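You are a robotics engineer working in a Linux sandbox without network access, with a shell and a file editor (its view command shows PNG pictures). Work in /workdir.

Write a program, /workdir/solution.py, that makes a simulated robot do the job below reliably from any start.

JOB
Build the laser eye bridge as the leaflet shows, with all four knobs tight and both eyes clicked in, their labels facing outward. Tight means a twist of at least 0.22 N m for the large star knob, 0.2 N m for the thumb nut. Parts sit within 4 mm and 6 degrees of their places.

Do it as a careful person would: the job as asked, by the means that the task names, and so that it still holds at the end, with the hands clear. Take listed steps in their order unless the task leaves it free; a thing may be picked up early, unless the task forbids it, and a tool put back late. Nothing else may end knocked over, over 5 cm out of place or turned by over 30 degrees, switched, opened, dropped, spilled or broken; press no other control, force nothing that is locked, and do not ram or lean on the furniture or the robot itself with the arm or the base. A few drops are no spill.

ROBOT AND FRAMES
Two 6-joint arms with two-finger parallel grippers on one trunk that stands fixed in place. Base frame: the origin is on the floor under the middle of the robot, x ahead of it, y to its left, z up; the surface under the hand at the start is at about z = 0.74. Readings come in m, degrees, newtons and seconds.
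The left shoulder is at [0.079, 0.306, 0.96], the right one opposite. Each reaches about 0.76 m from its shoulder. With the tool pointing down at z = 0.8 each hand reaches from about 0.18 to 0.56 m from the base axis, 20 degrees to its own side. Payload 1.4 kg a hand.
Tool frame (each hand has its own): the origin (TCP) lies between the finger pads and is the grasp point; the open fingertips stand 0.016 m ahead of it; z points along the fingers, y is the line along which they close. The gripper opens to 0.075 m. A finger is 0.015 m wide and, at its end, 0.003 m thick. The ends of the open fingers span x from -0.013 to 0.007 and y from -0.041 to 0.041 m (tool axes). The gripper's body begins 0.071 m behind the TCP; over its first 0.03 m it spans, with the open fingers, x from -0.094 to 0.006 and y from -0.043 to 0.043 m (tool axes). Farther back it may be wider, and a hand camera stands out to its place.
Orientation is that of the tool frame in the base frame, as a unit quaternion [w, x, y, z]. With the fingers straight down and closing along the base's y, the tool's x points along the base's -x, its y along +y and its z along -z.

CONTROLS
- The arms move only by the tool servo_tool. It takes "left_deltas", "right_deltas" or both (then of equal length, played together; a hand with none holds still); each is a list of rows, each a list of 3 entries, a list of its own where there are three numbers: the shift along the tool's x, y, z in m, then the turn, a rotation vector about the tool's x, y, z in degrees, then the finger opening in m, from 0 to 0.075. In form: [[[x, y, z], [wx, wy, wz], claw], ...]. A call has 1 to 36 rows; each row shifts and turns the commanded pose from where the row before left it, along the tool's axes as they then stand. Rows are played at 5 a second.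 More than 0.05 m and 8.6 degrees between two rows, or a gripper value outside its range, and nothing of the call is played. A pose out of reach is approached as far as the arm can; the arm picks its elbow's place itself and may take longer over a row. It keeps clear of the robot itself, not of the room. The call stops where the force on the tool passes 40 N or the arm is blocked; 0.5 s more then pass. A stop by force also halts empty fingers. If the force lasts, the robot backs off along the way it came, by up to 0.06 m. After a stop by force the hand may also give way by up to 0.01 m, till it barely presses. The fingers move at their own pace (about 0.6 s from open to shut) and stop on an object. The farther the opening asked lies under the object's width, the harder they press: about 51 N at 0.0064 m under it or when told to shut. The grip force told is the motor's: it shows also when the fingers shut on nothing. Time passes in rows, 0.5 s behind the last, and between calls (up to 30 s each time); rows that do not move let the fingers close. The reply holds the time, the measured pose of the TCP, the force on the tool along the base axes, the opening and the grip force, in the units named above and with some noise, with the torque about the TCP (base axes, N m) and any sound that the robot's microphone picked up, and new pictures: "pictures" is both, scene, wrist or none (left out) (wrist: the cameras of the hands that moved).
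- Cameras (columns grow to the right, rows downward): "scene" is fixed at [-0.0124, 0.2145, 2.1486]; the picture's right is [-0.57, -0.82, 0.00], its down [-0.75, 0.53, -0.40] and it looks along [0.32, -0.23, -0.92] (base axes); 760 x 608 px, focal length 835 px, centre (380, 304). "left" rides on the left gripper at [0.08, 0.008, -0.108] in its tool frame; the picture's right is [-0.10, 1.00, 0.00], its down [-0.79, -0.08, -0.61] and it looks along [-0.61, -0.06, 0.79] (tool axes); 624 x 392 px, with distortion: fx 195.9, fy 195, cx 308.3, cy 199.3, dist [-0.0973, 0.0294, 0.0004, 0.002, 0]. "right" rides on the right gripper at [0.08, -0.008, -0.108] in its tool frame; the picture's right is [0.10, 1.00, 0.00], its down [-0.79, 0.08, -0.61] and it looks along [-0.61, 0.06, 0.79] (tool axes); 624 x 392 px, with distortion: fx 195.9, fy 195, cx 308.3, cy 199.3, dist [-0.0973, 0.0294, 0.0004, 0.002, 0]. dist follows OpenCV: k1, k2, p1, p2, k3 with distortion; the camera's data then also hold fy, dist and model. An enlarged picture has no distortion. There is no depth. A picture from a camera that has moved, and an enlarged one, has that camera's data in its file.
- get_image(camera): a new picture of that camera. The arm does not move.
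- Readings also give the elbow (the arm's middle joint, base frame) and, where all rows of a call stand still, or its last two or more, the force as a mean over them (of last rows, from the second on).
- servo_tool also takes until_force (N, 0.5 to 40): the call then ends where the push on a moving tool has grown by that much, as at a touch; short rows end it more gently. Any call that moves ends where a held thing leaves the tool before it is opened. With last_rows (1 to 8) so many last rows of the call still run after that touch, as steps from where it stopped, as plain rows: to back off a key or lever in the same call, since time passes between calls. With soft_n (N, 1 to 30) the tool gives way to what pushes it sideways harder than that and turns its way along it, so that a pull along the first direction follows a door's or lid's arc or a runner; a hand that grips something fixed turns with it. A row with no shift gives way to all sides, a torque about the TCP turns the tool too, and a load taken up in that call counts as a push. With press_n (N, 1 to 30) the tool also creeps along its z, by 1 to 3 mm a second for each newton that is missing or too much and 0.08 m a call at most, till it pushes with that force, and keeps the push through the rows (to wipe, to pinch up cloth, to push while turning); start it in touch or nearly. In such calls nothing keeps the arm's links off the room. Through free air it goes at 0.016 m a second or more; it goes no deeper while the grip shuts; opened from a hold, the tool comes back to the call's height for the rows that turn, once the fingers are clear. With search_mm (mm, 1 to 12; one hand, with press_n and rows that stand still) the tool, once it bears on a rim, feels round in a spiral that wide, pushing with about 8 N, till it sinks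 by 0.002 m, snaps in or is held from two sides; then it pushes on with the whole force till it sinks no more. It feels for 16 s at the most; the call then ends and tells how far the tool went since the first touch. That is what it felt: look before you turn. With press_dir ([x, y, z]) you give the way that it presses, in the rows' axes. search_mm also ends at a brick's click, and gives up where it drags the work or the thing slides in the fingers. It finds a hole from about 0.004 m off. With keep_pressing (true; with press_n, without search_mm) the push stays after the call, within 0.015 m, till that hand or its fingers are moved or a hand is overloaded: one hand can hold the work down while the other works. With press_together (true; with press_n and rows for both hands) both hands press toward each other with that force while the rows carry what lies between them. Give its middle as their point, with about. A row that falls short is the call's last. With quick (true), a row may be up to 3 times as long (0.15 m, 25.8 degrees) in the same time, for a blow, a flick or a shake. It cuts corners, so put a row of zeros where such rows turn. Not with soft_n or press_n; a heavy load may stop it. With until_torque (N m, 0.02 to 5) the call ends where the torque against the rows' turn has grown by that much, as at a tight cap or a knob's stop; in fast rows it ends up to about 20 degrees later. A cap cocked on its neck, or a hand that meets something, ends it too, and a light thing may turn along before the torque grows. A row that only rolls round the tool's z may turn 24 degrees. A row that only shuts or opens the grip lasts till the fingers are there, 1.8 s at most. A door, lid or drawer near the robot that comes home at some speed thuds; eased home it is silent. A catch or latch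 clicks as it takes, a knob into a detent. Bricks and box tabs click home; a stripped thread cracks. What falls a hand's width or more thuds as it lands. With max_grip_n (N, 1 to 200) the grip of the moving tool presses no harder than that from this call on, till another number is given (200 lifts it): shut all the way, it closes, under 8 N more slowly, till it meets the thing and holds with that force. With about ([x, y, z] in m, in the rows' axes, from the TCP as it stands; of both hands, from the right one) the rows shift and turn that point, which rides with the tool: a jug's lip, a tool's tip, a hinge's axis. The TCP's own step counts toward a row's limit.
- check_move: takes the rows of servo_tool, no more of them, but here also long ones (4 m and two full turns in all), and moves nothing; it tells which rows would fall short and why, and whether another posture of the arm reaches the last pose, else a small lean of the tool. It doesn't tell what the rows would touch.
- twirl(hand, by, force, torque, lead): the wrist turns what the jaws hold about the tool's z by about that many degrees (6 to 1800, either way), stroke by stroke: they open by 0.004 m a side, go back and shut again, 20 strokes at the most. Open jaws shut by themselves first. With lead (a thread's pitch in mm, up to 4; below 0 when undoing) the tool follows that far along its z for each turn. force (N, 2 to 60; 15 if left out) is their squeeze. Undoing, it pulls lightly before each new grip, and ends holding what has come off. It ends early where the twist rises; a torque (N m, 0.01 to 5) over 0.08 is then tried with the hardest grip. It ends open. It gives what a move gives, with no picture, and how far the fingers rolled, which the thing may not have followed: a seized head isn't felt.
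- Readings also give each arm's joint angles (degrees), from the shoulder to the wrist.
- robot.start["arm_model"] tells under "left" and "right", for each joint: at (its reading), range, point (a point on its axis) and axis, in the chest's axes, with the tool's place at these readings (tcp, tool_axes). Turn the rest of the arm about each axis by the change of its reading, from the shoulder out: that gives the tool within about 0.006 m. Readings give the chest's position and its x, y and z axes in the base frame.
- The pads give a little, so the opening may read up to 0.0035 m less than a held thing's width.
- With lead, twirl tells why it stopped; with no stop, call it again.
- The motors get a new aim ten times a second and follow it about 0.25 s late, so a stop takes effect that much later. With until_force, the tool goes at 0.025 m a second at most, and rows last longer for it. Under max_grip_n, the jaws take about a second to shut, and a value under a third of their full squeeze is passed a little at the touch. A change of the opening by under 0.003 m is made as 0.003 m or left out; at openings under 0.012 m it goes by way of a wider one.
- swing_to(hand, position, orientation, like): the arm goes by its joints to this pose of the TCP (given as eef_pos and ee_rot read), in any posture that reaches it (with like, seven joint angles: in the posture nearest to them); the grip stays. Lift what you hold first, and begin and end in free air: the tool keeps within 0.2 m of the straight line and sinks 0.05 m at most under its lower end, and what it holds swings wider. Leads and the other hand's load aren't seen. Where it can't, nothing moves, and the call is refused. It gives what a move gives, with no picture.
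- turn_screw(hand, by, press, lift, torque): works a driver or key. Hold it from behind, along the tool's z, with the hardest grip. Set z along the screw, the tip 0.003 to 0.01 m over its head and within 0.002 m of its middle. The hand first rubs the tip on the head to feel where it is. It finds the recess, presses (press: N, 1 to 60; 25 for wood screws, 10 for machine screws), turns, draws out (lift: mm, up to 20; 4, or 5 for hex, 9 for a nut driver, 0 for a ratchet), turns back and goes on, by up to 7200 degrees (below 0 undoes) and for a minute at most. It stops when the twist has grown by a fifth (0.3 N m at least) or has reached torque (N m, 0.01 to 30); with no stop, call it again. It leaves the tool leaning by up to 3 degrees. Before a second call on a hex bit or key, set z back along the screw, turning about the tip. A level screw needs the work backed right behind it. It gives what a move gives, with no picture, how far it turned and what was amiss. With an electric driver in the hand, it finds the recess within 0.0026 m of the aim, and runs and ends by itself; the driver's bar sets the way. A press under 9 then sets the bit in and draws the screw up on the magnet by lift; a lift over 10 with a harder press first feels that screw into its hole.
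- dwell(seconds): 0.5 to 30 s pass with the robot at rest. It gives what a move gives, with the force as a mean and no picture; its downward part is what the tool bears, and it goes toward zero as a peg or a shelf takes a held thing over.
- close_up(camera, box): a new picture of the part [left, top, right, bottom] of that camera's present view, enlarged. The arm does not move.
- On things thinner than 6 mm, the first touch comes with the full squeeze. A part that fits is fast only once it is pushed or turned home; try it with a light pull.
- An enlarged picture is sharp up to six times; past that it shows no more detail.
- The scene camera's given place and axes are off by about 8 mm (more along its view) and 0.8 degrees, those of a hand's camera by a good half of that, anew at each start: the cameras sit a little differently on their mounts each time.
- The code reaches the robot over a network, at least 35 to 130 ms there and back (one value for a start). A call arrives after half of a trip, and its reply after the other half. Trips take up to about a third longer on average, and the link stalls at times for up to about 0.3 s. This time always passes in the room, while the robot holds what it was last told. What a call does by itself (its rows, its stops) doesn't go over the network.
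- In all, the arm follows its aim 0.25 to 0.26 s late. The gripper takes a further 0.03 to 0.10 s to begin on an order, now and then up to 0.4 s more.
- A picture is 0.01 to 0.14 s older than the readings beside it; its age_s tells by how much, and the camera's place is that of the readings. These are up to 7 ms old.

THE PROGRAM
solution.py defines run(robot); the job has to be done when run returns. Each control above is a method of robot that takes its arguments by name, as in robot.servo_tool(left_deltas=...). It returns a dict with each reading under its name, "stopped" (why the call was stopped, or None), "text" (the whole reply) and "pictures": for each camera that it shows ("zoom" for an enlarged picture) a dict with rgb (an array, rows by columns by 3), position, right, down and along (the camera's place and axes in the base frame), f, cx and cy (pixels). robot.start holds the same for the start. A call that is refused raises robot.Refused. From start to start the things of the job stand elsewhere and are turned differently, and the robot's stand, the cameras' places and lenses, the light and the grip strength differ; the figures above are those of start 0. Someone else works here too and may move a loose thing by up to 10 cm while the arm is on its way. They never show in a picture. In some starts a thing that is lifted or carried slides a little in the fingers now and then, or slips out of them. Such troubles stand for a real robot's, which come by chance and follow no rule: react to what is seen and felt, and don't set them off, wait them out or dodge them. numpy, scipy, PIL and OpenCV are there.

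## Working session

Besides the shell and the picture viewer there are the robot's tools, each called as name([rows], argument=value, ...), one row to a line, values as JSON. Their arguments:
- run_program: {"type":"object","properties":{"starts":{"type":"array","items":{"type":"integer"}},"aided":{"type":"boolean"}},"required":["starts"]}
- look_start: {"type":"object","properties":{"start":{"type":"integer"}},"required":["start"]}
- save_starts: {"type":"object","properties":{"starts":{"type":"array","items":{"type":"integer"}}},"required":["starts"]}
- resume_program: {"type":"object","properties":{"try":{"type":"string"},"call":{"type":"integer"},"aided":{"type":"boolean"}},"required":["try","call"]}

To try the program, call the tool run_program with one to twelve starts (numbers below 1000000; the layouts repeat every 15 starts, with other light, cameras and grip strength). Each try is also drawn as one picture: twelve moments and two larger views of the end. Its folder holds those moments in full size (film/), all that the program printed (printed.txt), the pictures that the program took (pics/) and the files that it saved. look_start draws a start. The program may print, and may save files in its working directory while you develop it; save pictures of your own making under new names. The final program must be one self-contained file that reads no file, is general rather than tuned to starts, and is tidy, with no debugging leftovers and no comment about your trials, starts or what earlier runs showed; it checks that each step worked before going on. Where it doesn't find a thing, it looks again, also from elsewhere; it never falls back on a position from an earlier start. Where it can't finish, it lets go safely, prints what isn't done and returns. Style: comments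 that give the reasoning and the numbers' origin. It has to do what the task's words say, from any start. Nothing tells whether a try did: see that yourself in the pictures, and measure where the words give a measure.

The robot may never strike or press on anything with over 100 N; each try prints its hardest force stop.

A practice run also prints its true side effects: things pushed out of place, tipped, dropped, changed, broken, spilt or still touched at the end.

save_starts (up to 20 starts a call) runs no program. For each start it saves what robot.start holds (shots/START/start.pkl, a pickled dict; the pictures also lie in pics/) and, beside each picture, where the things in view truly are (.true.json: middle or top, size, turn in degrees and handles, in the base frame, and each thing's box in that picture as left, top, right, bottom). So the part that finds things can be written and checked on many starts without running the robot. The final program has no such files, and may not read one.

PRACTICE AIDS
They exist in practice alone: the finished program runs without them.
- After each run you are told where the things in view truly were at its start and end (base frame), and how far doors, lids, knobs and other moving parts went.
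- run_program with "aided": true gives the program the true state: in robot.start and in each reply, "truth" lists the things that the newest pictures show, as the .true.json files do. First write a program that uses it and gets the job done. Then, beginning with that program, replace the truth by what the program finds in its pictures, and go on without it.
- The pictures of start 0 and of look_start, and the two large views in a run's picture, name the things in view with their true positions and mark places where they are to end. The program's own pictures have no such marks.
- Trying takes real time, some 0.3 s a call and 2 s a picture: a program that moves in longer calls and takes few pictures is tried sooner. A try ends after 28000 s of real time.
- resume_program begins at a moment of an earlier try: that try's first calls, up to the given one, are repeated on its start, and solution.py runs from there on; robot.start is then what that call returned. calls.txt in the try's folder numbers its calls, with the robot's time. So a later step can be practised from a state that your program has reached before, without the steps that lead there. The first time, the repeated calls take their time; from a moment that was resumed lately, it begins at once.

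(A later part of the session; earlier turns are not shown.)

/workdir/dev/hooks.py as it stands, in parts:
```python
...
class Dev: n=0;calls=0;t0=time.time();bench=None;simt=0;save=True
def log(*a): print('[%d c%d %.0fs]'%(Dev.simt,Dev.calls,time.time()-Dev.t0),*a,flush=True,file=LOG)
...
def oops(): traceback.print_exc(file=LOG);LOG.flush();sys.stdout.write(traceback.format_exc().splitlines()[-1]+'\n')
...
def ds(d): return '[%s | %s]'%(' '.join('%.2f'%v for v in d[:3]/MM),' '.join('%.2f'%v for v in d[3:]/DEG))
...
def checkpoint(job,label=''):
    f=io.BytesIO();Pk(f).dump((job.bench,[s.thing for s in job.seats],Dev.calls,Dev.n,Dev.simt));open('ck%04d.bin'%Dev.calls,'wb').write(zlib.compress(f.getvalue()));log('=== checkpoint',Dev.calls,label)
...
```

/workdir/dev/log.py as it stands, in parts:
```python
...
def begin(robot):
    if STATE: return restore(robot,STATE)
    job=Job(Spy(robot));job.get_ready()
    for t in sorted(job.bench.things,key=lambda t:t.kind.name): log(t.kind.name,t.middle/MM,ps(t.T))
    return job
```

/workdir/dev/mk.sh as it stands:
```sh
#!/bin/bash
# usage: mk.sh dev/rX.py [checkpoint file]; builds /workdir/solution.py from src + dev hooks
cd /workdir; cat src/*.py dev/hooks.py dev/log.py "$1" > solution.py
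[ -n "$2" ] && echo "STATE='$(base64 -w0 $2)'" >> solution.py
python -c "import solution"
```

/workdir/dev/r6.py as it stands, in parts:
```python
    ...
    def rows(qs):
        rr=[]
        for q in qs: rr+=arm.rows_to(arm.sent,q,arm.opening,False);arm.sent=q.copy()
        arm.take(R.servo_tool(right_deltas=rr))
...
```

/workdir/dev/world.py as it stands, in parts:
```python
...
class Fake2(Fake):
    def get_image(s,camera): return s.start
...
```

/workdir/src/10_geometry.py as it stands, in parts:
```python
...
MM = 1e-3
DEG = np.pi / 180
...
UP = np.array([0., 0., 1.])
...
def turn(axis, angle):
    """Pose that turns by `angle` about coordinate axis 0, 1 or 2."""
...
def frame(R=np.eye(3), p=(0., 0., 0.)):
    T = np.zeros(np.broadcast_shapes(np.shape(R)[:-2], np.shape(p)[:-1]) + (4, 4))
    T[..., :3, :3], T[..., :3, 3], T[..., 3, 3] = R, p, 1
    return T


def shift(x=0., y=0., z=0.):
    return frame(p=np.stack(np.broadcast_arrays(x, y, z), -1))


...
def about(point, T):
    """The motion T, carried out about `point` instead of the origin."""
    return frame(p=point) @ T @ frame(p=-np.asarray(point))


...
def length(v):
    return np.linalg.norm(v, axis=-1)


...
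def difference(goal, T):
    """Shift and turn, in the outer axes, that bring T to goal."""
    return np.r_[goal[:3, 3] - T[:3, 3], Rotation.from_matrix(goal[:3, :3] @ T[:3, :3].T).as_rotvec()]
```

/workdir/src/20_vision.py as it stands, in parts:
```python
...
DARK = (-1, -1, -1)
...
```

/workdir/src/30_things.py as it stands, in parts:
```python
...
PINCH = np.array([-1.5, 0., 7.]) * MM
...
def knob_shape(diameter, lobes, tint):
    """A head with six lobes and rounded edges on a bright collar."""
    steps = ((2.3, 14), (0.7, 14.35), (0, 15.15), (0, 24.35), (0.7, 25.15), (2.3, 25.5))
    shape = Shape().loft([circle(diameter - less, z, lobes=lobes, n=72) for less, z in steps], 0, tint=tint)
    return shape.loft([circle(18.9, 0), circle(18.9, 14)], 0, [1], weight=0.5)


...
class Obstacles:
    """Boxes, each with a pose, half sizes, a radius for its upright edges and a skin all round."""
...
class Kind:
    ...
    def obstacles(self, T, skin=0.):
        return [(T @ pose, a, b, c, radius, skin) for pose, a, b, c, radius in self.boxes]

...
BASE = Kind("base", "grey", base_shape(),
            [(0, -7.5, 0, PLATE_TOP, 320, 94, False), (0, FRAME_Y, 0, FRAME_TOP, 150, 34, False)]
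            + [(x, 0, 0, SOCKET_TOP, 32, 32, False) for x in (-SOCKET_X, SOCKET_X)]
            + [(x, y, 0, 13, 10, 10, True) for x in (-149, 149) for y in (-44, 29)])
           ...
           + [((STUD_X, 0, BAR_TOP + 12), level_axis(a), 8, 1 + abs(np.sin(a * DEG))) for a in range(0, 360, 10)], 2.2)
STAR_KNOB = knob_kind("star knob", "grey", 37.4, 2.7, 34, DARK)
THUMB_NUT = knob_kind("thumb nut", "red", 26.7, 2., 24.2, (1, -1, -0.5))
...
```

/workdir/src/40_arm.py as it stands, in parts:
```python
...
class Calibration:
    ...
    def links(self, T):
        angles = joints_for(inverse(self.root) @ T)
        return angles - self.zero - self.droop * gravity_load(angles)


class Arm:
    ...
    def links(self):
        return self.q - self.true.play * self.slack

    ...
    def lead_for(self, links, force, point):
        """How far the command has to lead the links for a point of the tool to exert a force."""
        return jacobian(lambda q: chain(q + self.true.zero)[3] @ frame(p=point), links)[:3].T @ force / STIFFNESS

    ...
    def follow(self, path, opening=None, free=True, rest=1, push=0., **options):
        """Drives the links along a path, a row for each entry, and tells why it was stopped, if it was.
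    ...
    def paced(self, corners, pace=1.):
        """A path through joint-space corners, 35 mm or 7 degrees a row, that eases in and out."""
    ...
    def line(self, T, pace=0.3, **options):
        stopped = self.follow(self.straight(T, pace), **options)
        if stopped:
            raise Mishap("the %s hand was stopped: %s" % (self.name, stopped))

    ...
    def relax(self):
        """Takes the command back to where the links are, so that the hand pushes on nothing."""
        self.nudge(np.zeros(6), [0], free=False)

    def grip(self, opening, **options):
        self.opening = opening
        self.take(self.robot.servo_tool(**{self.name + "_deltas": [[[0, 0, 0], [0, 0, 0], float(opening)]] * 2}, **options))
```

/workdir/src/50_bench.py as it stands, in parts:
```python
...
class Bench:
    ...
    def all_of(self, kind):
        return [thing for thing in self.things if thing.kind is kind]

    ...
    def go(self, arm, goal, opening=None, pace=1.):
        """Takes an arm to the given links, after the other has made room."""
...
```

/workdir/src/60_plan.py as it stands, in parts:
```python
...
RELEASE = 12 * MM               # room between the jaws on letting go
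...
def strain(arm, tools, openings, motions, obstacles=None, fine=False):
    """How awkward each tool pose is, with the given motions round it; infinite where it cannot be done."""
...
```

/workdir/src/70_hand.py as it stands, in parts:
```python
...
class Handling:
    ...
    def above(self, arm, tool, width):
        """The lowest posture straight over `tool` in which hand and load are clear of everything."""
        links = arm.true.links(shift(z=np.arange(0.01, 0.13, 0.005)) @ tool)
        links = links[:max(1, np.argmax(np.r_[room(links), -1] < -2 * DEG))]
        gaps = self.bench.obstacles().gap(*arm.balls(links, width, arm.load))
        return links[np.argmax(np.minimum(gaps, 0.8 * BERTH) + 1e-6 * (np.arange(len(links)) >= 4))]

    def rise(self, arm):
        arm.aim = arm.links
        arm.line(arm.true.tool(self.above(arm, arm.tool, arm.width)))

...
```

```bash
cd /workdir; cat src/75_join.py src/90_job.py src/50_bench.py; cat dev/r9.py dev/hooks.py
```

```text
# ----------------------------------------------------------------------------------------------
# Joining a held part to the bridge
# ----------------------------------------------------------------------------------------------

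HOVER = 4 * MM                  # the gap at which a part is lined up
BITE = 8 * MM                   # how far past the rim it is then sent; on the rim that makes 1 or 2 N


class Joining(Handling):
    def see_seat(self, arm, seat, views, part):
        """The seat's pose in the arm's own reckoning, from the outlines of what is built there."""
        bench = self.bench
        nominal = bench.all_of(BASE)[0].T @ seat.local
        built = [thing for thing in bench.things if not thing.loose and thing.kind in seat.supports
                 and Obstacles(thing.kind.obstacles(thing.T)).distances(place(nominal, seat.marks)).min() < 0.025]
        axes = frame(p=place(nominal, seat.marks.mean(0) + seat.depth * UP))

        def fitted(things, guess, sigma):
            shape = Shape()
            for thing in things:
                shape.add(thing.kind.shape, inverse(nominal) @ thing.T)
            others = bench.around(nominal[:3, 3], 0.15, things + [arm.held]) + [(seat.kind.shape, part)]
            return steady_fit(shape, guess, views, sigma, others=others, axes=axes)

        # The calibration is good to a millimetre or two, and knows the tilt better than any picture.
        found = fitted(built, nominal, spread(1.2, [0.05, 0.05, 0.4]))
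        if found.quality < FOUND - 0.15:
            raise Mishap("the seat of the %s cannot be made out" % seat.kind.name)
        if seat.kind is STAR_KNOB:          # the post's stud has play in the bar
            stud = fitted([thing for thing in built if thing.kind is POST], found.T, spread([0.4, 0.4, 0.1], 0.05))
            found = stud if stud.quality > FOUND - 0.15 else found
        return found.T

    def views_of(self, arm, seat, part):
        """One picture of the part and its seat, and a closer one of each place where they meet."""
        nominal = self.bench.all_of(BASE)[0].T @ seat.local
        both = np.vstack([place(T, seat.kind.corners) for T in (part, nominal)])
        meetings = place(shift(z=seat.depth) @ nominal, seat.marks)
        return [self.bench.look(arm, both, 0.03)] + [self.bench.look(arm, [point], 0.022) for point in meetings]

    def measure(self, arm, seat, copy):
        """Measures part and seat in the same pictures, so that the camera's own error drops out."""
        views = self.views_of(arm, seat, arm.tool @ arm.in_hand)
        self.see_held(arm, views)
        return self.see_seat(arm, seat, views, arm.tool @ arm.in_hand) @ copy

    def line_up(self, arm, seat, copy, aside=np.zeros(3)):
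        """Brings the part to hover where a turn of the shoulder alone takes it onto its seat; returns the seat's pose."""
        mark = frame(p=seat.marks.mean(0))
        for _ in range(5):
            home = self.measure(arm, seat, copy)
            point = arm.in_hand @ mark
            touch = arm.true.links(frame(p=aside + seat.depth * UP) @ home @ inverse(arm.in_hand))
            goal = arm.true.tool(touch - HOVER * arm.dip(point)) @ point
            error = difference(goal, arm.tool @ point)
            if np.abs(error / seat.tolerance).max() < 1.2:
                break
            if length(error[:3]) > 4 * MM or length(error[3:]) > 2 * DEG:
                arm.line(goal @ inverse(point), 0.2)
            arm.settle(goal, seat.tolerance, point)
        return home

    def height(self, arm, seat, home):
        """How far the part's marks are above home, at the most."""
        return (place(arm.tool @ arm.in_hand, seat.marks) - place(home, seat.marks))[:, 2].max()

    def enter(self, arm, seat, T):
        """Gets the part past the rim of its seat; returns the seat's pose."""
        base = self.bench.all_of(BASE)[0].T
        copy = inverse(base @ seat.local) @ T
        self.bench.go(arm, arm.true.links(seat.motions(base)[1] @ T @ inverse(arm.in_hand)))
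        for attempt in range(6):
            home = self.line_up(arm, seat, copy)
            way = (self.height(arm, seat, home) - seat.depth + BITE) * arm.dip(arm.in_hand)
            above = arm.links
            arm.nudge(way, np.linspace(0, 1, 7)[1:], free=False, rest=2)
            home = self.measure(arm, seat, copy)
            if self.height(arm, seat, home) < seat.depth - min(3 * MM, seat.depth / 3):
                return home
            arm.line(shift(z=2 * MM) @ arm.true.tool(above), 0.15)
        raise Mishap("the %s does not go into its seat" % seat.kind.name)

    def lower(self, arm, seat, home):
        """Takes the part the rest of the way. A post is held lightly, so that it can swivel and does not wedge."""
        if seat.kind is POST:
            arm.grip(arm.width - 0.5 * MM)
        arm.aim = arm.links
        arm.line(shift(z=-2 * MM) @ home @ inverse(arm.in_hand), 0.15, free=False, rest=2)

    def inspect(self, arm, seat, thing, home):
        """Measures a part that was let go. True if it is down on its seat."""
        views = self.views_of(arm, seat, thing.T)
        others = self.bench.around(thing.middle, 0.15, [thing])
        fits = []
        for height in np.linspace(0, seat.depth, 2 + int(seat.depth / 0.008)):
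            fits.append(steady_fit(thing.kind.shape, shift(z=height) @ home, views, spread(1.5, 2), others=others))
            if fits[-1].quality > SURE:
                break
        found = max(fits, key=lambda each: each.quality)
        if found.quality < FOUND:
            return False
        thing.T = found.T
        errors = place(found.T, seat.marks) - place(home, seat.marks)
        return (errors[:, 2].max() < 2.5 * MM and length(errors[:, :2]).max() < 4 * MM
                and found.T[:3, 2] @ home[:3, 2] > np.cos(4 * DEG))

    def join(self, arm, seat, T):
        thing = arm.held
        home = self.enter(arm, seat, T)
        self.lower(arm, seat, home)
        thing.T = home
        self.let_go(arm)
        seated = self.inspect(arm, seat, thing, home)
        self.rise(arm)
        if not seated:
            raise Mishap("the %s does not sit in its place" % seat.kind.name)
        thing.T, thing.loose, seat.thing = T, False, thing
# ----------------------------------------------------------------------------------------------
# The job
# ----------------------------------------------------------------------------------------------

class Job:
    last_seen = None

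    def __init__(self, robot):
        self.bench = Bench(robot)
        self.survey, self.hands, self.seats = Survey(self.bench), Joining(self.bench), leaflet_steps()

    def get_ready(self):
        bench = self.bench
        for arm in bench.arms:
            arm.swing(arm.home)
        if not self.survey.find([BASE]):
            raise GiveUp("the base is nowhere to be seen")
        Calibrator(bench).run()
        self.survey.find()
        bench.unknown = []

    def holder(self):
        return next((arm for arm in self.bench.arms if arm.held), None)

    def loose(self, kind):
        return [thing for thing in self.bench.all_of(kind) if thing.loose]

    def advance(self, seat):
        """Takes one step toward filling a seat."""
        bench, arm = self.bench, self.holder()
        if arm:
            index, T = Plan(bench, arm.held, seat).put(arm)
            if index:
                self.hands.put_down(arm, T)
            else:
                self.hands.join(arm, seat, T)
            return
        if not self.loose(seat.kind):
            self.survey.find([seat.kind], self.last_seen)
        if not self.loose(seat.kind):
            raise GiveUp("the %s is nowhere to be seen" % seat.kind.name)
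        choice, thing = min(((Plan(bench, thing, seat).pick(), thing) for thing in self.loose(seat.kind)),
                            key=lambda pair: pair[0].cost)
        if np.isinf(choice.cost):
            raise GiveUp("the %s is out of reach" % seat.kind.name)
        self.hands.pick(thing, choice)

    def recover(self):
        """After a mishap: notes what has left the hands, and draws them back from whatever they touch."""
        bench = self.bench
        reply = bench.robot.dwell(seconds=1)
        for arm in bench.arms:
            arm.take(reply)
            if arm.held and arm.width < 3 * MM:
                self.last_seen = place(arm.tool @ arm.in_hand, arm.held.kind.middle)
                bench.things.remove(arm.held)
                arm.held = None
            if np.abs(arm.links - arm.home).max() > 5 * DEG:
                self.hands.rise(arm)

    def build(self):
        for seat in self.seats:
            while not seat.thing:
                try:
                    self.advance(seat)
                except Mishap as mishap:
                    print("%s; trying again." % mishap)
                    seat.failures += 1
                    if seat.failures > 8:
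                        raise GiveUp("the %s cannot be put in its place" % seat.kind.name)
                    self.recover()
# ----------------------------------------------------------------------------------------------
# The bench: what stands where, looking at it, and moving through it
# ----------------------------------------------------------------------------------------------

PARTS = {BAR: 1, STRIP: 1, POST: 2, HANGER: 2, EYE: 2, STAR_KNOB: 2, THUMB_NUT: 2, SPACER: 2}
FURNITURE = [(shift(0.5, 0, TABLE - 0.5), 2, 2, 0.5, 0, 0),           # the table
             (shift(0, 0, 0.8), 0.165, 0.47, 0.1, 0, 0)]              # the stand that carries the arms
# Until the table is surveyed, the hands stay over the height of a post and short of the leaflet's top.
UNSURVEYED = [(shift(0.6, 0, TABLE), 0.45, 1, 0.165, 0, 0), (shift(1, 0, TABLE), 0.25, 1, 0.26, 0, 0)]
BERTH = 0.02                    # kept from everything in transit; the arm cuts corners by about half of it


class Thing:
    """A thing and its pose. It is loose while it is a part that is not built in yet."""

    def __init__(self, kind, T):
        self.kind, self.T, self.loose = kind, T, kind in PARTS

    @property
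    def middle(self):
        return place(self.T, self.kind.middle)


class SceneCamera:
    name = "scene"

    def __init__(self, robot):
        self.camera_pose = given_pose(robot.start["pictures"]["scene"])
        self.lens = self.view(robot.start["pictures"]["scene"])

    def view(self, picture):
        return View(picture, self.name, self.camera_pose)


class Bench:
    def __init__(self, robot):
        self.robot, self.scene = robot, SceneCamera(robot)
        self.arms = [Arm(robot, "left"), Arm(robot, "right")]
        self.things, self.unknown = [], UNSURVEYED
        self.chance = np.random.default_rng(0)

    def all_of(self, kind):
        return [thing for thing in self.things if thing.kind is kind]

    def around(self, point, radius, without=()):
        """Shapes and poses of the things that come within `radius` of a point."""
        return [(thing.kind.shape, thing.T) for thing in self.things
                if thing not in without and length(thing.middle - point) < radius + thing.kind.radius]

    # -- pictures ------------------------------------------------------------------------------

    def look(self, camera, points=None, margin=0.):
        """A new picture, enlarged round the given points if there are any."""
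        if points is None:
            picture = self.robot.get_image(camera=camera.name)["pictures"][camera.name]
        else:
            lens = camera.lens
            lens.T = camera.camera_pose
            pixels = np.clip(lens.project(points)[0], 0, lens.size)
            low, high = pixels.min(0), pixels.max(0)
            size = (high - low + 2 * lens.pixels(np.mean(points, 0), margin)) / lens.size
            size = np.clip(size.max(), 1 / 6, 0.98) * lens.size            # sharp up to six times
            corner = np.clip((low + high - size) / 2, 0, lens.size - size)
            box = [int(value) for value in (*corner, *(corner + size))]
            picture = self.robot.close_up(camera=camera.name, box=box)["pictures"]["zoom"]
        view = camera.view(picture)
        for arm in self.arms:
            if arm is not camera:
                centres, radii = arm.all_balls()
                view.paint_balls(view.mask, centres, radii + 0.01)
        return view

    # -- moving --------------------------------------------------------------------------------

    def obstacles(self, without=(), arm=None):
        """All but the given things; for an arm, also the other arm."""
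        rows = FURNITURE + self.unknown
        for thing in self.things:
            if thing not in without and all(thing is not each.held for each in self.arms):
                rows = rows + thing.kind.obstacles(thing.T, 0 if thing.kind in PARTS or thing.kind is BASE else 3 * MM)
        for other in self.arms:
            if arm is not None and other is not arm:
                centres, radii = other.all_balls()
                rows = rows + [(frame(p=centre), 0, 0, 0, 0, radius + 0.02)
                               for centre, radius in zip(centres, radii) if radius > 0.03]
                rows.append((other.tool @ shift(z=-0.05), 0.1, 0.07, 0.07, 0, 0))
        return Obstacles(rows)

    def route(self, arm, goal, width, berth=BERTH):
        """Joint-space corners of a free way to `goal`: direct, else over raised or random waypoints."""
        obstacles, load = self.obstacles(arm=arm), arm.load
        ends = np.array([arm.aim, goal])
        tips, gaps = arm.true.tool(ends)[:, :3, 3], obstacles.gap(*arm.balls(ends, width, load))
        checked = {}

        def free(a, b):
            key = (a.tobytes(), b.tobytes())
            if key not in checked:
                path = np.linspace(a, b, 3 + int(np.abs(b - a) @ [1, 1, 1, 0.6, 0.6, 0.3] / (2 * DEG)))
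                # Near a tight end the berth may be less; it has to widen on the way out.
                away = length(arm.true.tool(path)[:, None, :3, 3] - tips)
                need = np.minimum((gaps + 0.2 * np.maximum(away - 0.02, 0)).min(1), berth) - 2 * MM
                checked[key] = all((obstacles.gap(*arm.balls(path[part::4], width, load)) >= need[part::4]).all()
                                   for part in (2, 0, 1, 3) if part < len(path))
            return checked[key]

        def raised(links):
            moves = [(0, 0), (7, 0), (15, 0), (15, 20), (28, 0), (28, 25), (42, 15)]
            return [np.clip(links + np.array([0, -up - back, back, up, 0, 0]) * DEG,
                            np.minimum(links, JOINT_LOW), np.maximum(links, JOINT_HIGH)) for up, back in moves]

        starts, finishes = ([via for via in raised(end) if free(end, via)] for end in ends)
        pairs = sorted(itertools.product(starts, finishes), key=lambda pair: length(np.array(pair) - ends).sum())
        for a, b in pairs:
            if free(a, b):
                return [ends[0], a, b, goal]
        for _ in range(60 if pairs else 0):
            a, b = pairs[self.chance.integers(len(pairs))]
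            via = np.clip((a + b) / 2 + self.chance.normal([0, -20, 10, 0, 0, 0], 20) * DEG, JOINT_LOW, JOINT_HIGH)
            if free(a, via) and free(via, b):
                return [ends[0], a, via, b, goal]
        if berth > BERTH / 3:
            return self.route(arm, goal, width, berth / 2)
        raise Mishap("there is no free way for the %s hand" % arm.name)

    def go(self, arm, goal, opening=None, pace=1.):
        """Takes an arm to the given links, after the other has made room."""
        for other in self.arms:
            if other is not arm and goal is not arm.home:
                self.park(other)
        if not arm.held and opening is not None and opening < arm.opening:
            arm.grip(opening)
        stopped = arm.follow(arm.paced(self.route(arm, goal, arm.width), pace))
        if stopped:
            raise Mishap("the %s hand was stopped on its way: %s" % (arm.name, stopped))
        if not arm.held and opening is not None and opening > arm.opening:
            arm.grip(opening)

    def park(self, arm):
        if np.abs(arm.links - arm.home).max() > 5 * DEG:
            self.go(arm, arm.home)


def tr(robot,arm,name='large star knob'):
    r=robot.get_image(camera=arm.name)
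    for t in r.get('truth',[]):
        if t['name']==name and t['centre'][2]>0.85: log('TRUTH',{k:v for k,v in t.items() if k not in('box','size','name')})
def run(robot):
    job=begin(robot);Dev.v=2;seat=job.seats[6];b=job.bench;h=job.hands;R=b.robot
    try:
        while not job.holder():
            try: job.advance(seat)
            except Mishap as m: log(m);job.recover()
        checkpoint(job,'held');arm=job.holder();index,T=Plan(b,arm.held,seat).put(arm);base=b.all_of(BASE)[0].T;copy=inverse(base@seat.local)@T
        b.go(arm,arm.true.links(seat.motions(base)[1]@T@inverse(arm.in_hand)))
        home=h.line_up(arm,seat,copy);tr(R,arm)
        arm.nudge((h.height(arm,seat,home)-seat.depth+BITE)*arm.dip(arm.in_hand),np.linspace(0,1,7)[1:],free=False,rest=2)
        home=h.measure(arm,seat,copy);tr(R,arm);log(arm.reply['text'])
        b.home=home;checkpoint(job,'on')
        c=place(arm.tool@arm.in_hand,[0,0,0]);T0=arm.tool;arm.aim=arm.links
        for a in range(10,71,10):
            l=arm.true.links(about(c,turn(2,-np.array([a-5,a])*DEG))@T0)
            arm.follow(l,free=False,rest=2,push=arm.lead_for(l[-1],-3*UP,PINCH))
            log('A',a,ds(difference(arm.tool,about(c,turn(2,-a*DEG))@T0)),arm.reply[arm.name+'_contact_force'],arm.reply[arm.name+'_moment']);tr(R,arm)
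        home=h.measure(arm,seat,copy)
        th=arm.held;th.T=arm.tool@arm.in_hand;h.let_go(arm);h.sight(arm,th);tr(R,arm)
    except Exception: oops()
    checkpoint(job,'end')
# ---- dev hooks ----
import pickle,time,os,sys,traceback
np.set_printoptions(suppress=True,precision=2,linewidth=200)
class Dev: n=0;calls=0;t0=time.time();bench=None;simt=0;save=True
def log(*a): print('[%d c%d %.0fs]'%(Dev.simt,Dev.calls,time.time()-Dev.t0),*a,flush=True,file=LOG)
LOG=open('log.txt','a') if os.path.exists('solution.py') and os.getcwd()!='/workdir' else sys.stdout
def oops(): traceback.print_exc(file=LOG);LOG.flush();sys.stdout.write(traceback.format_exc().splitlines()[-1]+'\n')
def ps(T): return '(%s | %s)'%(' '.join('%.1f'%v for v in T[:3,3]/MM),' '.join('%.1f'%v for v in Rotation.from_matrix(T[:3,:3]).as_euler('ZYX')/DEG))
def ds(d): return '[%s | %s]'%(' '.join('%.2f'%v for v in d[:3]/MM),' '.join('%.2f'%v for v in d[3:]/DEG))
def snap(view,items,label,others=()):
    Dev.n+=1
    im=view.image.clip(0,255).astype(np.uint8).copy()
    for k,(sh,T) in enumerate(items):
        for p in outline(sh,T,view,others,6).pixels: cv2.circle(im,tuple(np.round(p*16).astype(int).tolist()),14,((255,255,0),(0,255,255),(255,0,255))[k%3],-1,cv2.LINE_AA,4)
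    if view.camera!='scene': im=im[::-1,::-1].copy()
    cv2.putText(im,'%d c%d %s'%(Dev.n,Dev.calls,label),(3,14),0,0.5,(255,255,255),1,cv2.LINE_AA)
    cv2.imwrite('d%04d.jpg'%Dev.n,im[:,:,::-1],[1,88]);return Dev.n
class Spy:
    def __init__(s,robot): s.r=robot;s.start=robot.start;s.Refused=robot.Refused
    def __getattr__(s,n):
        f=getattr(s.__dict__['r'],n)
        def g(**k):
            Dev.calls+=1;r=f(**k);Dev.simt=r.get('time_s',Dev.simt)
            if r.get('stopped'): log('STOPPED',n,r['stopped'])
            for l in r.get('text','').split('\n'):
                if 'sound' in l or 'heard' in l: log('SOUND',l)
            return r
        return g
def wrap(owner,name):
    def deco(g):
        f=getattr(owner,name) if not isinstance(owner,dict) else owner[name]
        h=lambda *a,**k:g(f,*a,**k)
        if isinstance(owner,dict): owner[name]=h
        else: setattr(owner,name,h)
    return deco
NAMES={id(v.shape):v.name for v in list(globals().values()) if isinstance(v,Kind)}
import io,base64,zlib
KINDS={v.name:v for v in list(globals().values()) if isinstance(v,Kind)}
class Pk(pickle.Pickler):
    def persistent_id(s,o):
        if isinstance(o,Kind): return ('k',o.name)
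        if isinstance(o,Spy): return ('r',0)
        if isinstance(o,np.ndarray) and o.size>20000: return ('z',o.shape,str(o.dtype))
        if isinstance(o,dict) and 'time_s' in o: return ('n',0)
        if isinstance(o,type) and o.__name__ in globals() and globals()[o.__name__] is o and o.__module__ not in('collections','scipy.spatial._qhull'): return ('c',o.__name__)
class Un(pickle.Unpickler):
    def persistent_load(s,p):
        return {'k':lambda:KINDS[p[1]],'r':lambda:Dev.spy,'s':lambda:KINDS[p[1]].shape,'z':lambda:np.zeros(p[1],p[2]),'n':lambda:None,'c':lambda:globals()[p[1]]}[p[0]]()
def checkpoint(job,label=''):
    f=io.BytesIO();Pk(f).dump((job.bench,[s.thing for s in job.seats],Dev.calls,Dev.n,Dev.simt));open('ck%04d.bin'%Dev.calls,'wb').write(zlib.compress(f.getvalue()));log('=== checkpoint',Dev.calls,label)
def restore(robot,b64):
    Dev.spy=Spy(robot);bench,th,Dev.calls,Dev.n,Dev.simt=Un(io.BytesIO(zlib.decompress(base64.b64decode(b64)))).load()
    job=Job.__new__(Job);job.bench=bench;job.survey=Survey(bench);job.hands=[c for c in globals().values() if isinstance(c,type) and issubclass(c,Handling)][-1](bench);job.seats=leaflet_steps()
    for s,t in zip(job.seats,th):
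        s.thing=t
        if t is not None and s.kind is not SPACER: t.T[:3,3]=(bench.all_of(BASE)[0].T@s.local)[:3,3]
        elif t is not None: t.T=bench.all_of(BASE)[0].T@s.local
    for a in bench.arms: a.reply=robot.start
    return job
STATE=None

import copy as _copy
def dump(n,views,**k):
    V=[]
    for v in views:
        w=_copy.copy(v);w.image=w.mask=w.grains=None;V.append((w,cv2.imencode('.jpg',v.image.astype(np.uint8),[1,97,cv2.IMWRITE_JPEG_SAMPLING_FACTOR,cv2.IMWRITE_JPEG_SAMPLING_FACTOR_444])[1].tobytes(),cv2.imencode('.png',v.mask)[1].tobytes()))
    class P2(Pk):
        def persistent_id(s,o):
            if isinstance(o,Shape) and id(o) in NAMES: return ('s',NAMES[id(o)])
            return None if isinstance(o,np.ndarray) else Pk.persistent_id(s,o)
    P2(open('f%04d.bin'%n,'wb')).dump(dict(views=V,**k))
```

```bash
cd /workdir; cat dev/log.py; cat src/55_survey.py; cat dev/C.py; cat dev/r4.py
```

```text
Dev.v=1
@wrap(globals(),'steady_fit')
def _(f,shape,T,views,sigma,**k):
    r=f(shape,T,views,sigma,**k)
    if Dev.v>1:
        n=[snap(v,[(shape,r.T)],'%s %.2f'%(NAMES.get(id(shape),'seat'),r.quality),k.get('others',())) for v in views]
        dump(n[0],views,shape=shape,T=T,sigma=sigma,k=k,r=r.T)
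        log('    fit',NAMES.get(id(shape),'seat'),'q %.2f n %d'%(r.quality,r.support),ds(difference(r.T,T)),'pic',n[0])
    return r
@wrap(Arm,'settle')
def _(f,self,goal,tol,point=np.eye(4),**k):
    c=Dev.calls;e=difference(goal,self.tool@point);r=f(self,goal,tol,point,**k);log('   settle',ds(e),'->',ds(difference(goal,self.tool@point)),r,Dev.calls-c);return r
@wrap(Arm,'line')
def _(f,self,T,*a,**k):
    r=f(self,T,*a,**k);log('   line',k.get('free',''),'err',ds(difference(T,self.tool)),'F',self.reply[self.name+'_contact_force'],'sag',self.sag/DEG);return r
@wrap(Arm,'grip')
def _(f,self,o,**k):
    T=self.tool;f(self,o,**k)
    if Dev.v>1: log('   grip %.1f -> %.1f'%(o/MM,self.width/MM),self.reply[self.name+'_finger_force'],'moved',ds(difference(self.tool,T)))
@wrap(Bench,'go')
def _(f,self,arm,goal,*a,**k):
    t=Dev.simt;f(self,arm,goal,*a,**k)
    if Dev.v>1: log('  go',arm.name,(goal/DEG).round(),'err',(arm.links-goal)/DEG,'%.0fs'%(Dev.simt-t))
@wrap(Handling,'pick')
def _(f,self,th,c):
    log('PICK',th.kind.name,th.middle/MM,c.arm.name,'cost %.1f tilt %.0f open %.0f'%(c.cost,np.arccos(-c.tool[2,2])/DEG,c.opening/MM),'pinch',place(inverse(th.T)@c.tool,PINCH)/MM);T=th.T
    r=f(self,th,c);log('  picked',r,'moved',ds(difference(th.T,T)),'in hand pinch',place(inverse(c.arm.in_hand),PINCH)/MM if r else '');return r
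@wrap(Handling,'put_down')
def _(f,self,arm,T):
    th=arm.held;log('PUT',th.kind.name,ps(T));f(self,arm,T);log('  put',th in self.bench.things,ds(difference(th.T,T)))
@wrap(Joining,'measure')
def _(f,self,arm,seat,copy):
    h=f(self,arm,seat,copy);m=frame(p=seat.marks.mean(0));log('  measure: part-home',ds(difference(arm.tool@arm.in_hand@m,h@m)),'depth %.1f'%(seat.depth/MM),'seat-nominal',ds(difference(h@m,self.bench.all_of(BASE)[0].T@seat.local@copy@m)));return h
@wrap(Joining,'inspect')
def _(f,self,arm,seat,th,home):
    r=f(self,arm,seat,th,home);log('  SEATED',seat.kind.name,r,ds(difference(th.T,home)));return r
@wrap(Job,'advance')
def _(f,self,seat):
    checkpoint(self,seat.kind.name+(' held' if self.holder() else ''));return f(self,seat)
_print=print
def print(*a,**k):
    if 'file' in k: _print(*a,**k)
    else: log('PRINT',*a)
def begin(robot):
    if STATE: return restore(robot,STATE)
    job=Job(Spy(robot));job.get_ready()
    for t in sorted(job.bench.things,key=lambda t:t.kind.name): log(t.kind.name,t.middle/MM,ps(t.T))
    return job
# ----------------------------------------------------------------------------------------------
# Finding the things
# ----------------------------------------------------------------------------------------------

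class Survey:
    def __init__(self, bench):
        self.bench = bench

    def missing(self):
        wanted = {BASE: 1, LEAFLET: 1, RACK: 1, **PARTS}
        return [kind for kind, count in wanted.items() if len(self.bench.all_of(kind)) < count]

    def viewpoints(self, near=None):
        """The scene camera, and then the hands' cameras from high over the table."""
        bench = self.bench
        if not any(arm.held for arm in bench.arms):
            for arm in bench.arms:
                bench.park(arm)
        yield bench.scene
        stops = []
        for arm, (heading, out, tilt) in itertools.product(bench.arms, (
                (-25, 0.28, 15), (15, 0.28, 15), (-55, 0.3, 10), (-40, 0.42, 25), (0, 0.42, 25), (40, 0.3, 10))):
            heading *= arm.side * DEG
            T = frame(p=np.r_[arm.shoulder[:2], 1.] + out * level_axis(heading / DEG)) @ pointing(heading, tilt * DEG)
            stops.append((0 if near is None else length(place(T, [0, 0, 0.28]) - near), arm, arm.true.links(T)))
        for _, arm, links in sorted(stops, key=lambda stop: stop[0]):
            try:
                bench.go(arm, links)
                yield arm
            except Mishap:
                continue

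    def find(self, kinds=None, near=None):
        """Looks from more and more places till none of the kinds is missing."""
        for camera in self.viewpoints(near):
            self.scan(camera, kinds)
            if not any(kinds is None or kind in kinds for kind in self.missing()):
                return True
        return False

    def scan(self, camera, kinds=None):
        """Forgets loose things that are not where they were, and puts names to unexplained patches."""
        bench = self.bench
        wide = bench.look(camera)
        for arm in bench.arms:
            if arm.held:
                wide.paint(wide.mask, arm.held.kind.shape, arm.tool @ arm.in_hand, 4 * MM)
        table = TableMap(wide, wide.mask)
        for thing in list(bench.things):
            if thing.loose and thing.kind is not POST and self.filled(table, thing.kind, thing.T, thing) < 0.3:
                bench.things.remove(thing)
        tried = []
        while True:
            wanted = [kind for kind in self.missing() if kinds is None or kind in kinds]
            known = np.zeros_like(wide.mask)
            for thing in bench.things:
                wide.paint(known, thing.kind.shape, thing.T, 4 * MM if thing.kind in PARTS else 7 * MM)
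            blobs = [blob for blob in table.blobs(known) if self.suspects(blob, wanted)
                     and not any(colour == blob.colour and length(blob.points.mean(0) - middle) < 6 * MM
                                 for middle, colour in tried)]
            if not blobs:
                return
            blob = max(blobs, key=lambda blob: len(blob.points))
            if not self.identify(camera, table, blob, self.suspects(blob, wanted)):
                tried.append((blob.points.mean(0), blob.colour))

    def filled(self, table, kind, T, thing=None):
        """The share of a thing's silhouette that stands out from the table; 1 if little of it is in view."""
        if any(thing is not None and arm.held is thing for arm in self.bench.arms):
            return 1.
        own, others = np.zeros((2,) + table.view.mask.shape, np.uint8)
        table.view.paint(own, kind.shape, T)
        for other in self.bench.things:
            if other is not thing:
                table.view.paint(others, other.kind.shape, other.T)
        cells = table.covers(own)
        shown = cells & table.seen & ~table.covers(others)
        return table.odd[shown].mean() if shown.sum() > max(0.6 * cells.sum(), 20) else 1.

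    @staticmethod
    def suspects(blob, kinds):
        """The kinds whose colour and size would make such a patch, even if half hidden or not alone."""
        area, span = len(blob.points) * CELL ** 2, length(np.ptp(blob.points, axis=0))
        return [kind for kind in kinds if kind.colour == blob.colour and span > 0.7 * kind.radius
                and (kind is LEAFLET) == (area > 0.045) and area > (0.012 if kind is BASE else 0)]

    def identify(self, camera, table, blob, kinds):
        bench, wide = self.bench, table.view
        view = wide if kinds == [LEAFLET] else bench.look(camera, blob.points[::3], 0.02)
        pixel, offsets = wide.project(blob.points)[0].mean(0), blob.points - blob.points.mean(0)
        long_way = np.linalg.eigh(offsets.T @ offsets)[1][:, 2]
        others = bench.around(blob.points.mean(0), 0.15 + length(offsets).max())
        sigma = spread([15, 15, 2], [0.4, 0.4, 10]) if len(bench.things) else spread(15, [2, 2, 10])
        best, score = None, FOUND
        for usual in (True, False):
            for kind in kinds:
                for rest in kind.rests[:1] if usual else kind.rests[1:]:
                    middle = wide.at_height(pixel, place(rest, kind.middle)[2])
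                    poses = [kind.resting(turn(2, heading) @ rest, middle)
                             for heading in self.headings(kind, rest, long_way)]
                    radius = 0.012 + abs(length(offsets).max() - kind.radius)
                    if kind is LEAFLET:
                        poses, radius = self.leaflet_poses(blob), 0.06
                    found = locate(kind.shape, poses, [view], radius, sigma, others)
                    if found.quality > score and self.plausible(kind, found, view, table):
                        best, score = Thing(kind, found.T), found.quality
            if score > 0.8:
                break
        if best:
            bench.things.append(best)
            if best.kind is RACK:
                self.posts_in(best, camera)
        return best

    def plausible(self, kind, found, view, table):
        whole = View.__new__(View)
        whole.__dict__.update(view.__dict__, shows=lambda points: np.ones(len(points), bool))
        return (found.support > 0.4 * len(outline(kind.shape, found.T, whole).points)
                and self.filled(table, kind, found.T) > 0.45)

    @staticmethod
    def headings(kind, rest, long_way):
        """A long thing lies along its patch; a compact one may be turned any way."""
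        headings = kind.headings(rest, min(12 * DEG, 6 * MM / kind.radius))
        corners = place(rest, kind.corners)[:, :2]
        sizes, axes = np.linalg.eigh(np.cov(corners.T))
        if sizes[1] > 6 * sizes[0] and kind.radius > 0.06:
            across = turn(2, headings)[:, :2, :2] @ axes[:, 0] @ long_way[:2]
            headings = headings[np.abs(across) < np.sin(12 * DEG)]
        return headings

    @staticmethod
    def leaflet_poses(blob):
        """The board stands on the near edge of its patch and faces the robot."""
        near = blob.points[blob.points[:, 0] < blob.points[:, 0].min() + 0.07]
        foot = np.r_[near[:, 0].mean() - 0.02, near[:, 1].mean(), TABLE]
        return frame(p=foot) @ turn(2, np.arange(-120, -59, 2) * DEG)

    def posts_in(self, rack, camera):
        bench = self.bench
        for hole in RACK_HOLES:
            if POST in self.missing():
                bench.things.append(Thing(POST, rack.T @ hole))


exec(open('/workdir/dev/S.py').read())
_ps=ps
import os;os.chdir('/workdir')
exec(open('/workdir/dev/hooks.py').read())
class F2(Fake): Refused=Exception
def rdir(run): return glob.glob('/workdir/runs/%s*'%run)[0]
def load(run,ck): return restore(F2(0),base64.b64encode(open('%s/ck%04d.bin'%(rdir(run),ck),'rb').read()))
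def fitdump(run,n):
    d=Un(io.BytesIO(open('%s/f%04d.bin'%(rdir(run),n),'rb').read())).load();V=[]
    for v,png,mask in d['views']:
        v.image=cv2.imdecode(np.frombuffer(png,np.uint8),1).astype(np.float32);v.mask=cv2.imdecode(np.frombuffer(mask,np.uint8),0);v.grains={};V.append(v)
    d['views']=V;return d
def show(ims,c=3,name='v.png'):
    I=[cv2.resize(i,(624,392),interpolation=cv2.INTER_AREA) if i.shape[:2]!=ims[0].shape[:2] else i for i in ims]
    while len(I)%c: I.append(0*I[0])
    cv2.imwrite('/workdir/'+name,np.vstack([np.hstack(I[i:i+c]) for i in range(0,len(I),c)])[:,:,::-1])
def flip(v,im): return im if v.camera=='scene' else im[::-1,::-1]
def run(robot):
    job=begin(robot);Dev.v=2
    job.seats=job.seats[:6]
    try: job.build()
    except Exception: oops()
    checkpoint(job,'end')
```

```bash
cd /workdir; sed -i 's/I=\[cv2.resize(i,(624,392),interpolation=cv2.INTER_AREA) if i.shape\[:2\]!=ims\[0\].shape\[:2\] else i for i in ims\]/I=[cv2.resize(i,(624,392),interpolation=cv2.INTER_AREA) for i in ims]/' dev/C.py
python - <<'E'
import re
s=open('/workdir/src/30_things.py').read()
s=s.replace("steps = ((2.3, 14), (0.7, 14.35), (0, 15.15), (0, 24.35), (0.7, 25.15), (2.3, 25.5))","steps = ((2, 14.2), (0.6, 14.5), (0, 15.2), (0, 24.85), (0.6, 25.55), (2, 25.85))")
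s=s.replace('"grey", 37.4, 2.7, 34, DARK','"grey", 37.75, 2.79, 34, DARK')
open('/workdir/src/30_things.py','w').write(s)
E
cat > dev/r10.py <<'E'
def tr(robot,arm,name='large star knob'):
    r=robot.get_image(camera=arm.name)
    for t in r.get('truth',[]):
        if t['name']==name and t['centre'][2]>0.85: return {k:v for k,v in t.items() if k not in('box','size','name')}
def wrench(b,thing,home):
    kind=thing.kind;ob=Obstacles(b.obstacles([thing]).rows[1:]);best=[]
    g=kind.grasps[kind.costs==0];heads=np.arange(0,360,10)
    tools=(home@turn(2,-heads*DEG))[:,None]@g
    for arm in b.arms:
        c=strain(arm,tools,kind.widths[0]+RELEASE,shift(z=np.array([0,0.01])),ob,True)
        for n in (6,12,18):
            w=np.max([np.roll(c,-k,0) for k in range(n+1)],0);i,j=np.unravel_index(w.argmin(),w.shape)
            log(arm.name,n*10,'cost %.1f tilt %.0f'%(w[i,j],np.arccos(-tools[i,j,2,2])/DEG),arm.true.links(tools[[i,(i+n)%36],j])/DEG)
            best.append((w[i,j]+12/n*2,arm,tools[i,j],n*10))
    return min(best,key=lambda x:x[0])
def run(robot):
    job=begin(robot);Dev.v=1;seat=job.seats[6];b=job.bench;h=job.hands;R=b.robot
    try:
        base=b.all_of(BASE)[0].T;home=base@seat.local
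        th=min(b.all_of(STAR_KNOB),key=lambda t:length(t.middle-home[:3,3]));log(ds(difference(th.T,home)))
        _,arm,tool,span=wrench(b,th,home);op=0.034+RELEASE
        h.rise(b.arms[0])
        z=7.5*MM
        b.go(arm,h.above(arm,shift(z=z)@tool,op),op);arm.line(shift(z=z)@tool);c=home[:3,3]
        def at(a,z): return frame(p=np.outer(z+0*a,UP))@about(c,turn(2,-a*DEG))@tool
        tot=0
        for k in range(30):
            arm.grip(0,max_grip_n=15);w=arm.width;arm.aim=arm.links
            a=np.linspace(0,span,span//6+1);l=arm.true.links(at(a,z-a/360*1.25*MM))
            st=arm.follow(l,free=False,rest=2,push=arm.lead_for(l[len(l)//2],-2*UP,PINCH),until_torque=0.2)
            d=difference(arm.tool,at(np.array([span]),z)[0])
            log('S',k,'w %.1f %.1f'%(w/MM,arm.width/MM),ds(d),arm.reply[arm.name+'_contact_force'],arm.reply[arm.name+'_moment'],tr(R,arm))
            z-=span/360*1.25*MM
            if st: checkpoint(job,'stopped');log(arm.reply['text'])
            if st and z<2*MM: break
            arm.relax();arm.grip(op);arm.aim=arm.links
            now=span+d[5]/DEG*-1 if st else span
            arm.follow(arm.paced(np.vstack([arm.links,arm.true.links(at(np.linspace(now,0,8)[1:],z))]),1.1))
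            if k%5==4: checkpoint(job,'z %.2f'%(z/MM))
    except Exception: oops()
    checkpoint(job,'end')
E
dev/mk.sh dev/r10.py runs/025_start2/ck0372.bin
```

```text
(no output)
```

resume_program(try="025_start2", call=372, aided=true)

```text
start 2: the program ran to its end; ended at 924 s after 185 calls; force stops 0; side effects: none; picture: runs/026_start2/film.png
truly, at the start (base frame, m): cross bar middle [0.675, -0.198, 0.754], turned 86.0 degrees; bridge post middle [0.63, 0.32, 0.823], turned -90.0 degrees; height spacer middle [0.357, 0.082, 0.749], turned -174.0 degrees; sensor hanger middle [0.536, -0.247, 0.769], turned -32.0 degrees; bridge post middle [0.63, 0.26, 0.823], turned -90.0 degrees; height spacer middle [0.604, 0.416, 0.749], turned 30.0 degrees; sensor hanger middle [0.564, -0.13, 0.769], turned 123.0 degrees; reflector strip middle [0.389, -0.473, 0.748], turned 136.0 degrees; large star knob middle [0.486, 0.276, 0.753], turned -149.0 degrees; thumb nut middle [0.432, 0.082, 0.753], turned 0.0 degrees; laser eye middle [0.237, -0.171, 0.748], turned 25.0 degrees; large star knob middle [0.535, 0.358, 0.753], turned -169.0 degrees; thumb nut middle [0.562, 0.231, 0.753], turned 74.0 degrees; laser eye middle [0.356, -0.147, 0.748], turned 157.0 degrees
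truly, at the end (base frame, m): cross bar middle [0.506, -0.001, 0.893], turned 90.0 degrees; bridge post middle [0.505, -0.125, 0.827], turned -92.0 degrees; height spacer middle [0.505, -0.125, 0.87], turned 146.0 degrees; sensor hanger middle [0.536, -0.247, 0.769], turned -32.0 degrees; bridge post middle [0.505, 0.125, 0.827], turned -90.0 degrees; height spacer middle [0.504, 0.125, 0.87], turned 3.0 degrees; sensor hanger middle [0.564, -0.13, 0.769], turned 123.0 degrees; reflector strip middle [0.483, 0.0, 0.756], turned -90.0 degrees; large star knob middle [0.486, 0.276, 0.753], turned -149.0 degrees; thumb nut middle [0.432, 0.082, 0.753], turned 0.0 degrees; laser eye middle [0.237, -0.171, 0.748], turned 25.0 degrees; large star knob middle [0.505, -0.125, 0.908], turned 32.0 degrees; thumb nut middle [0.562, 0.231, 0.753], turned 74.0 degrees; laser eye middle [0.356, -0.147, 0.748], turned 157.0 degrees; leaflet middle [0.839, 0.109, 0.873], turned -86.0 degrees
```

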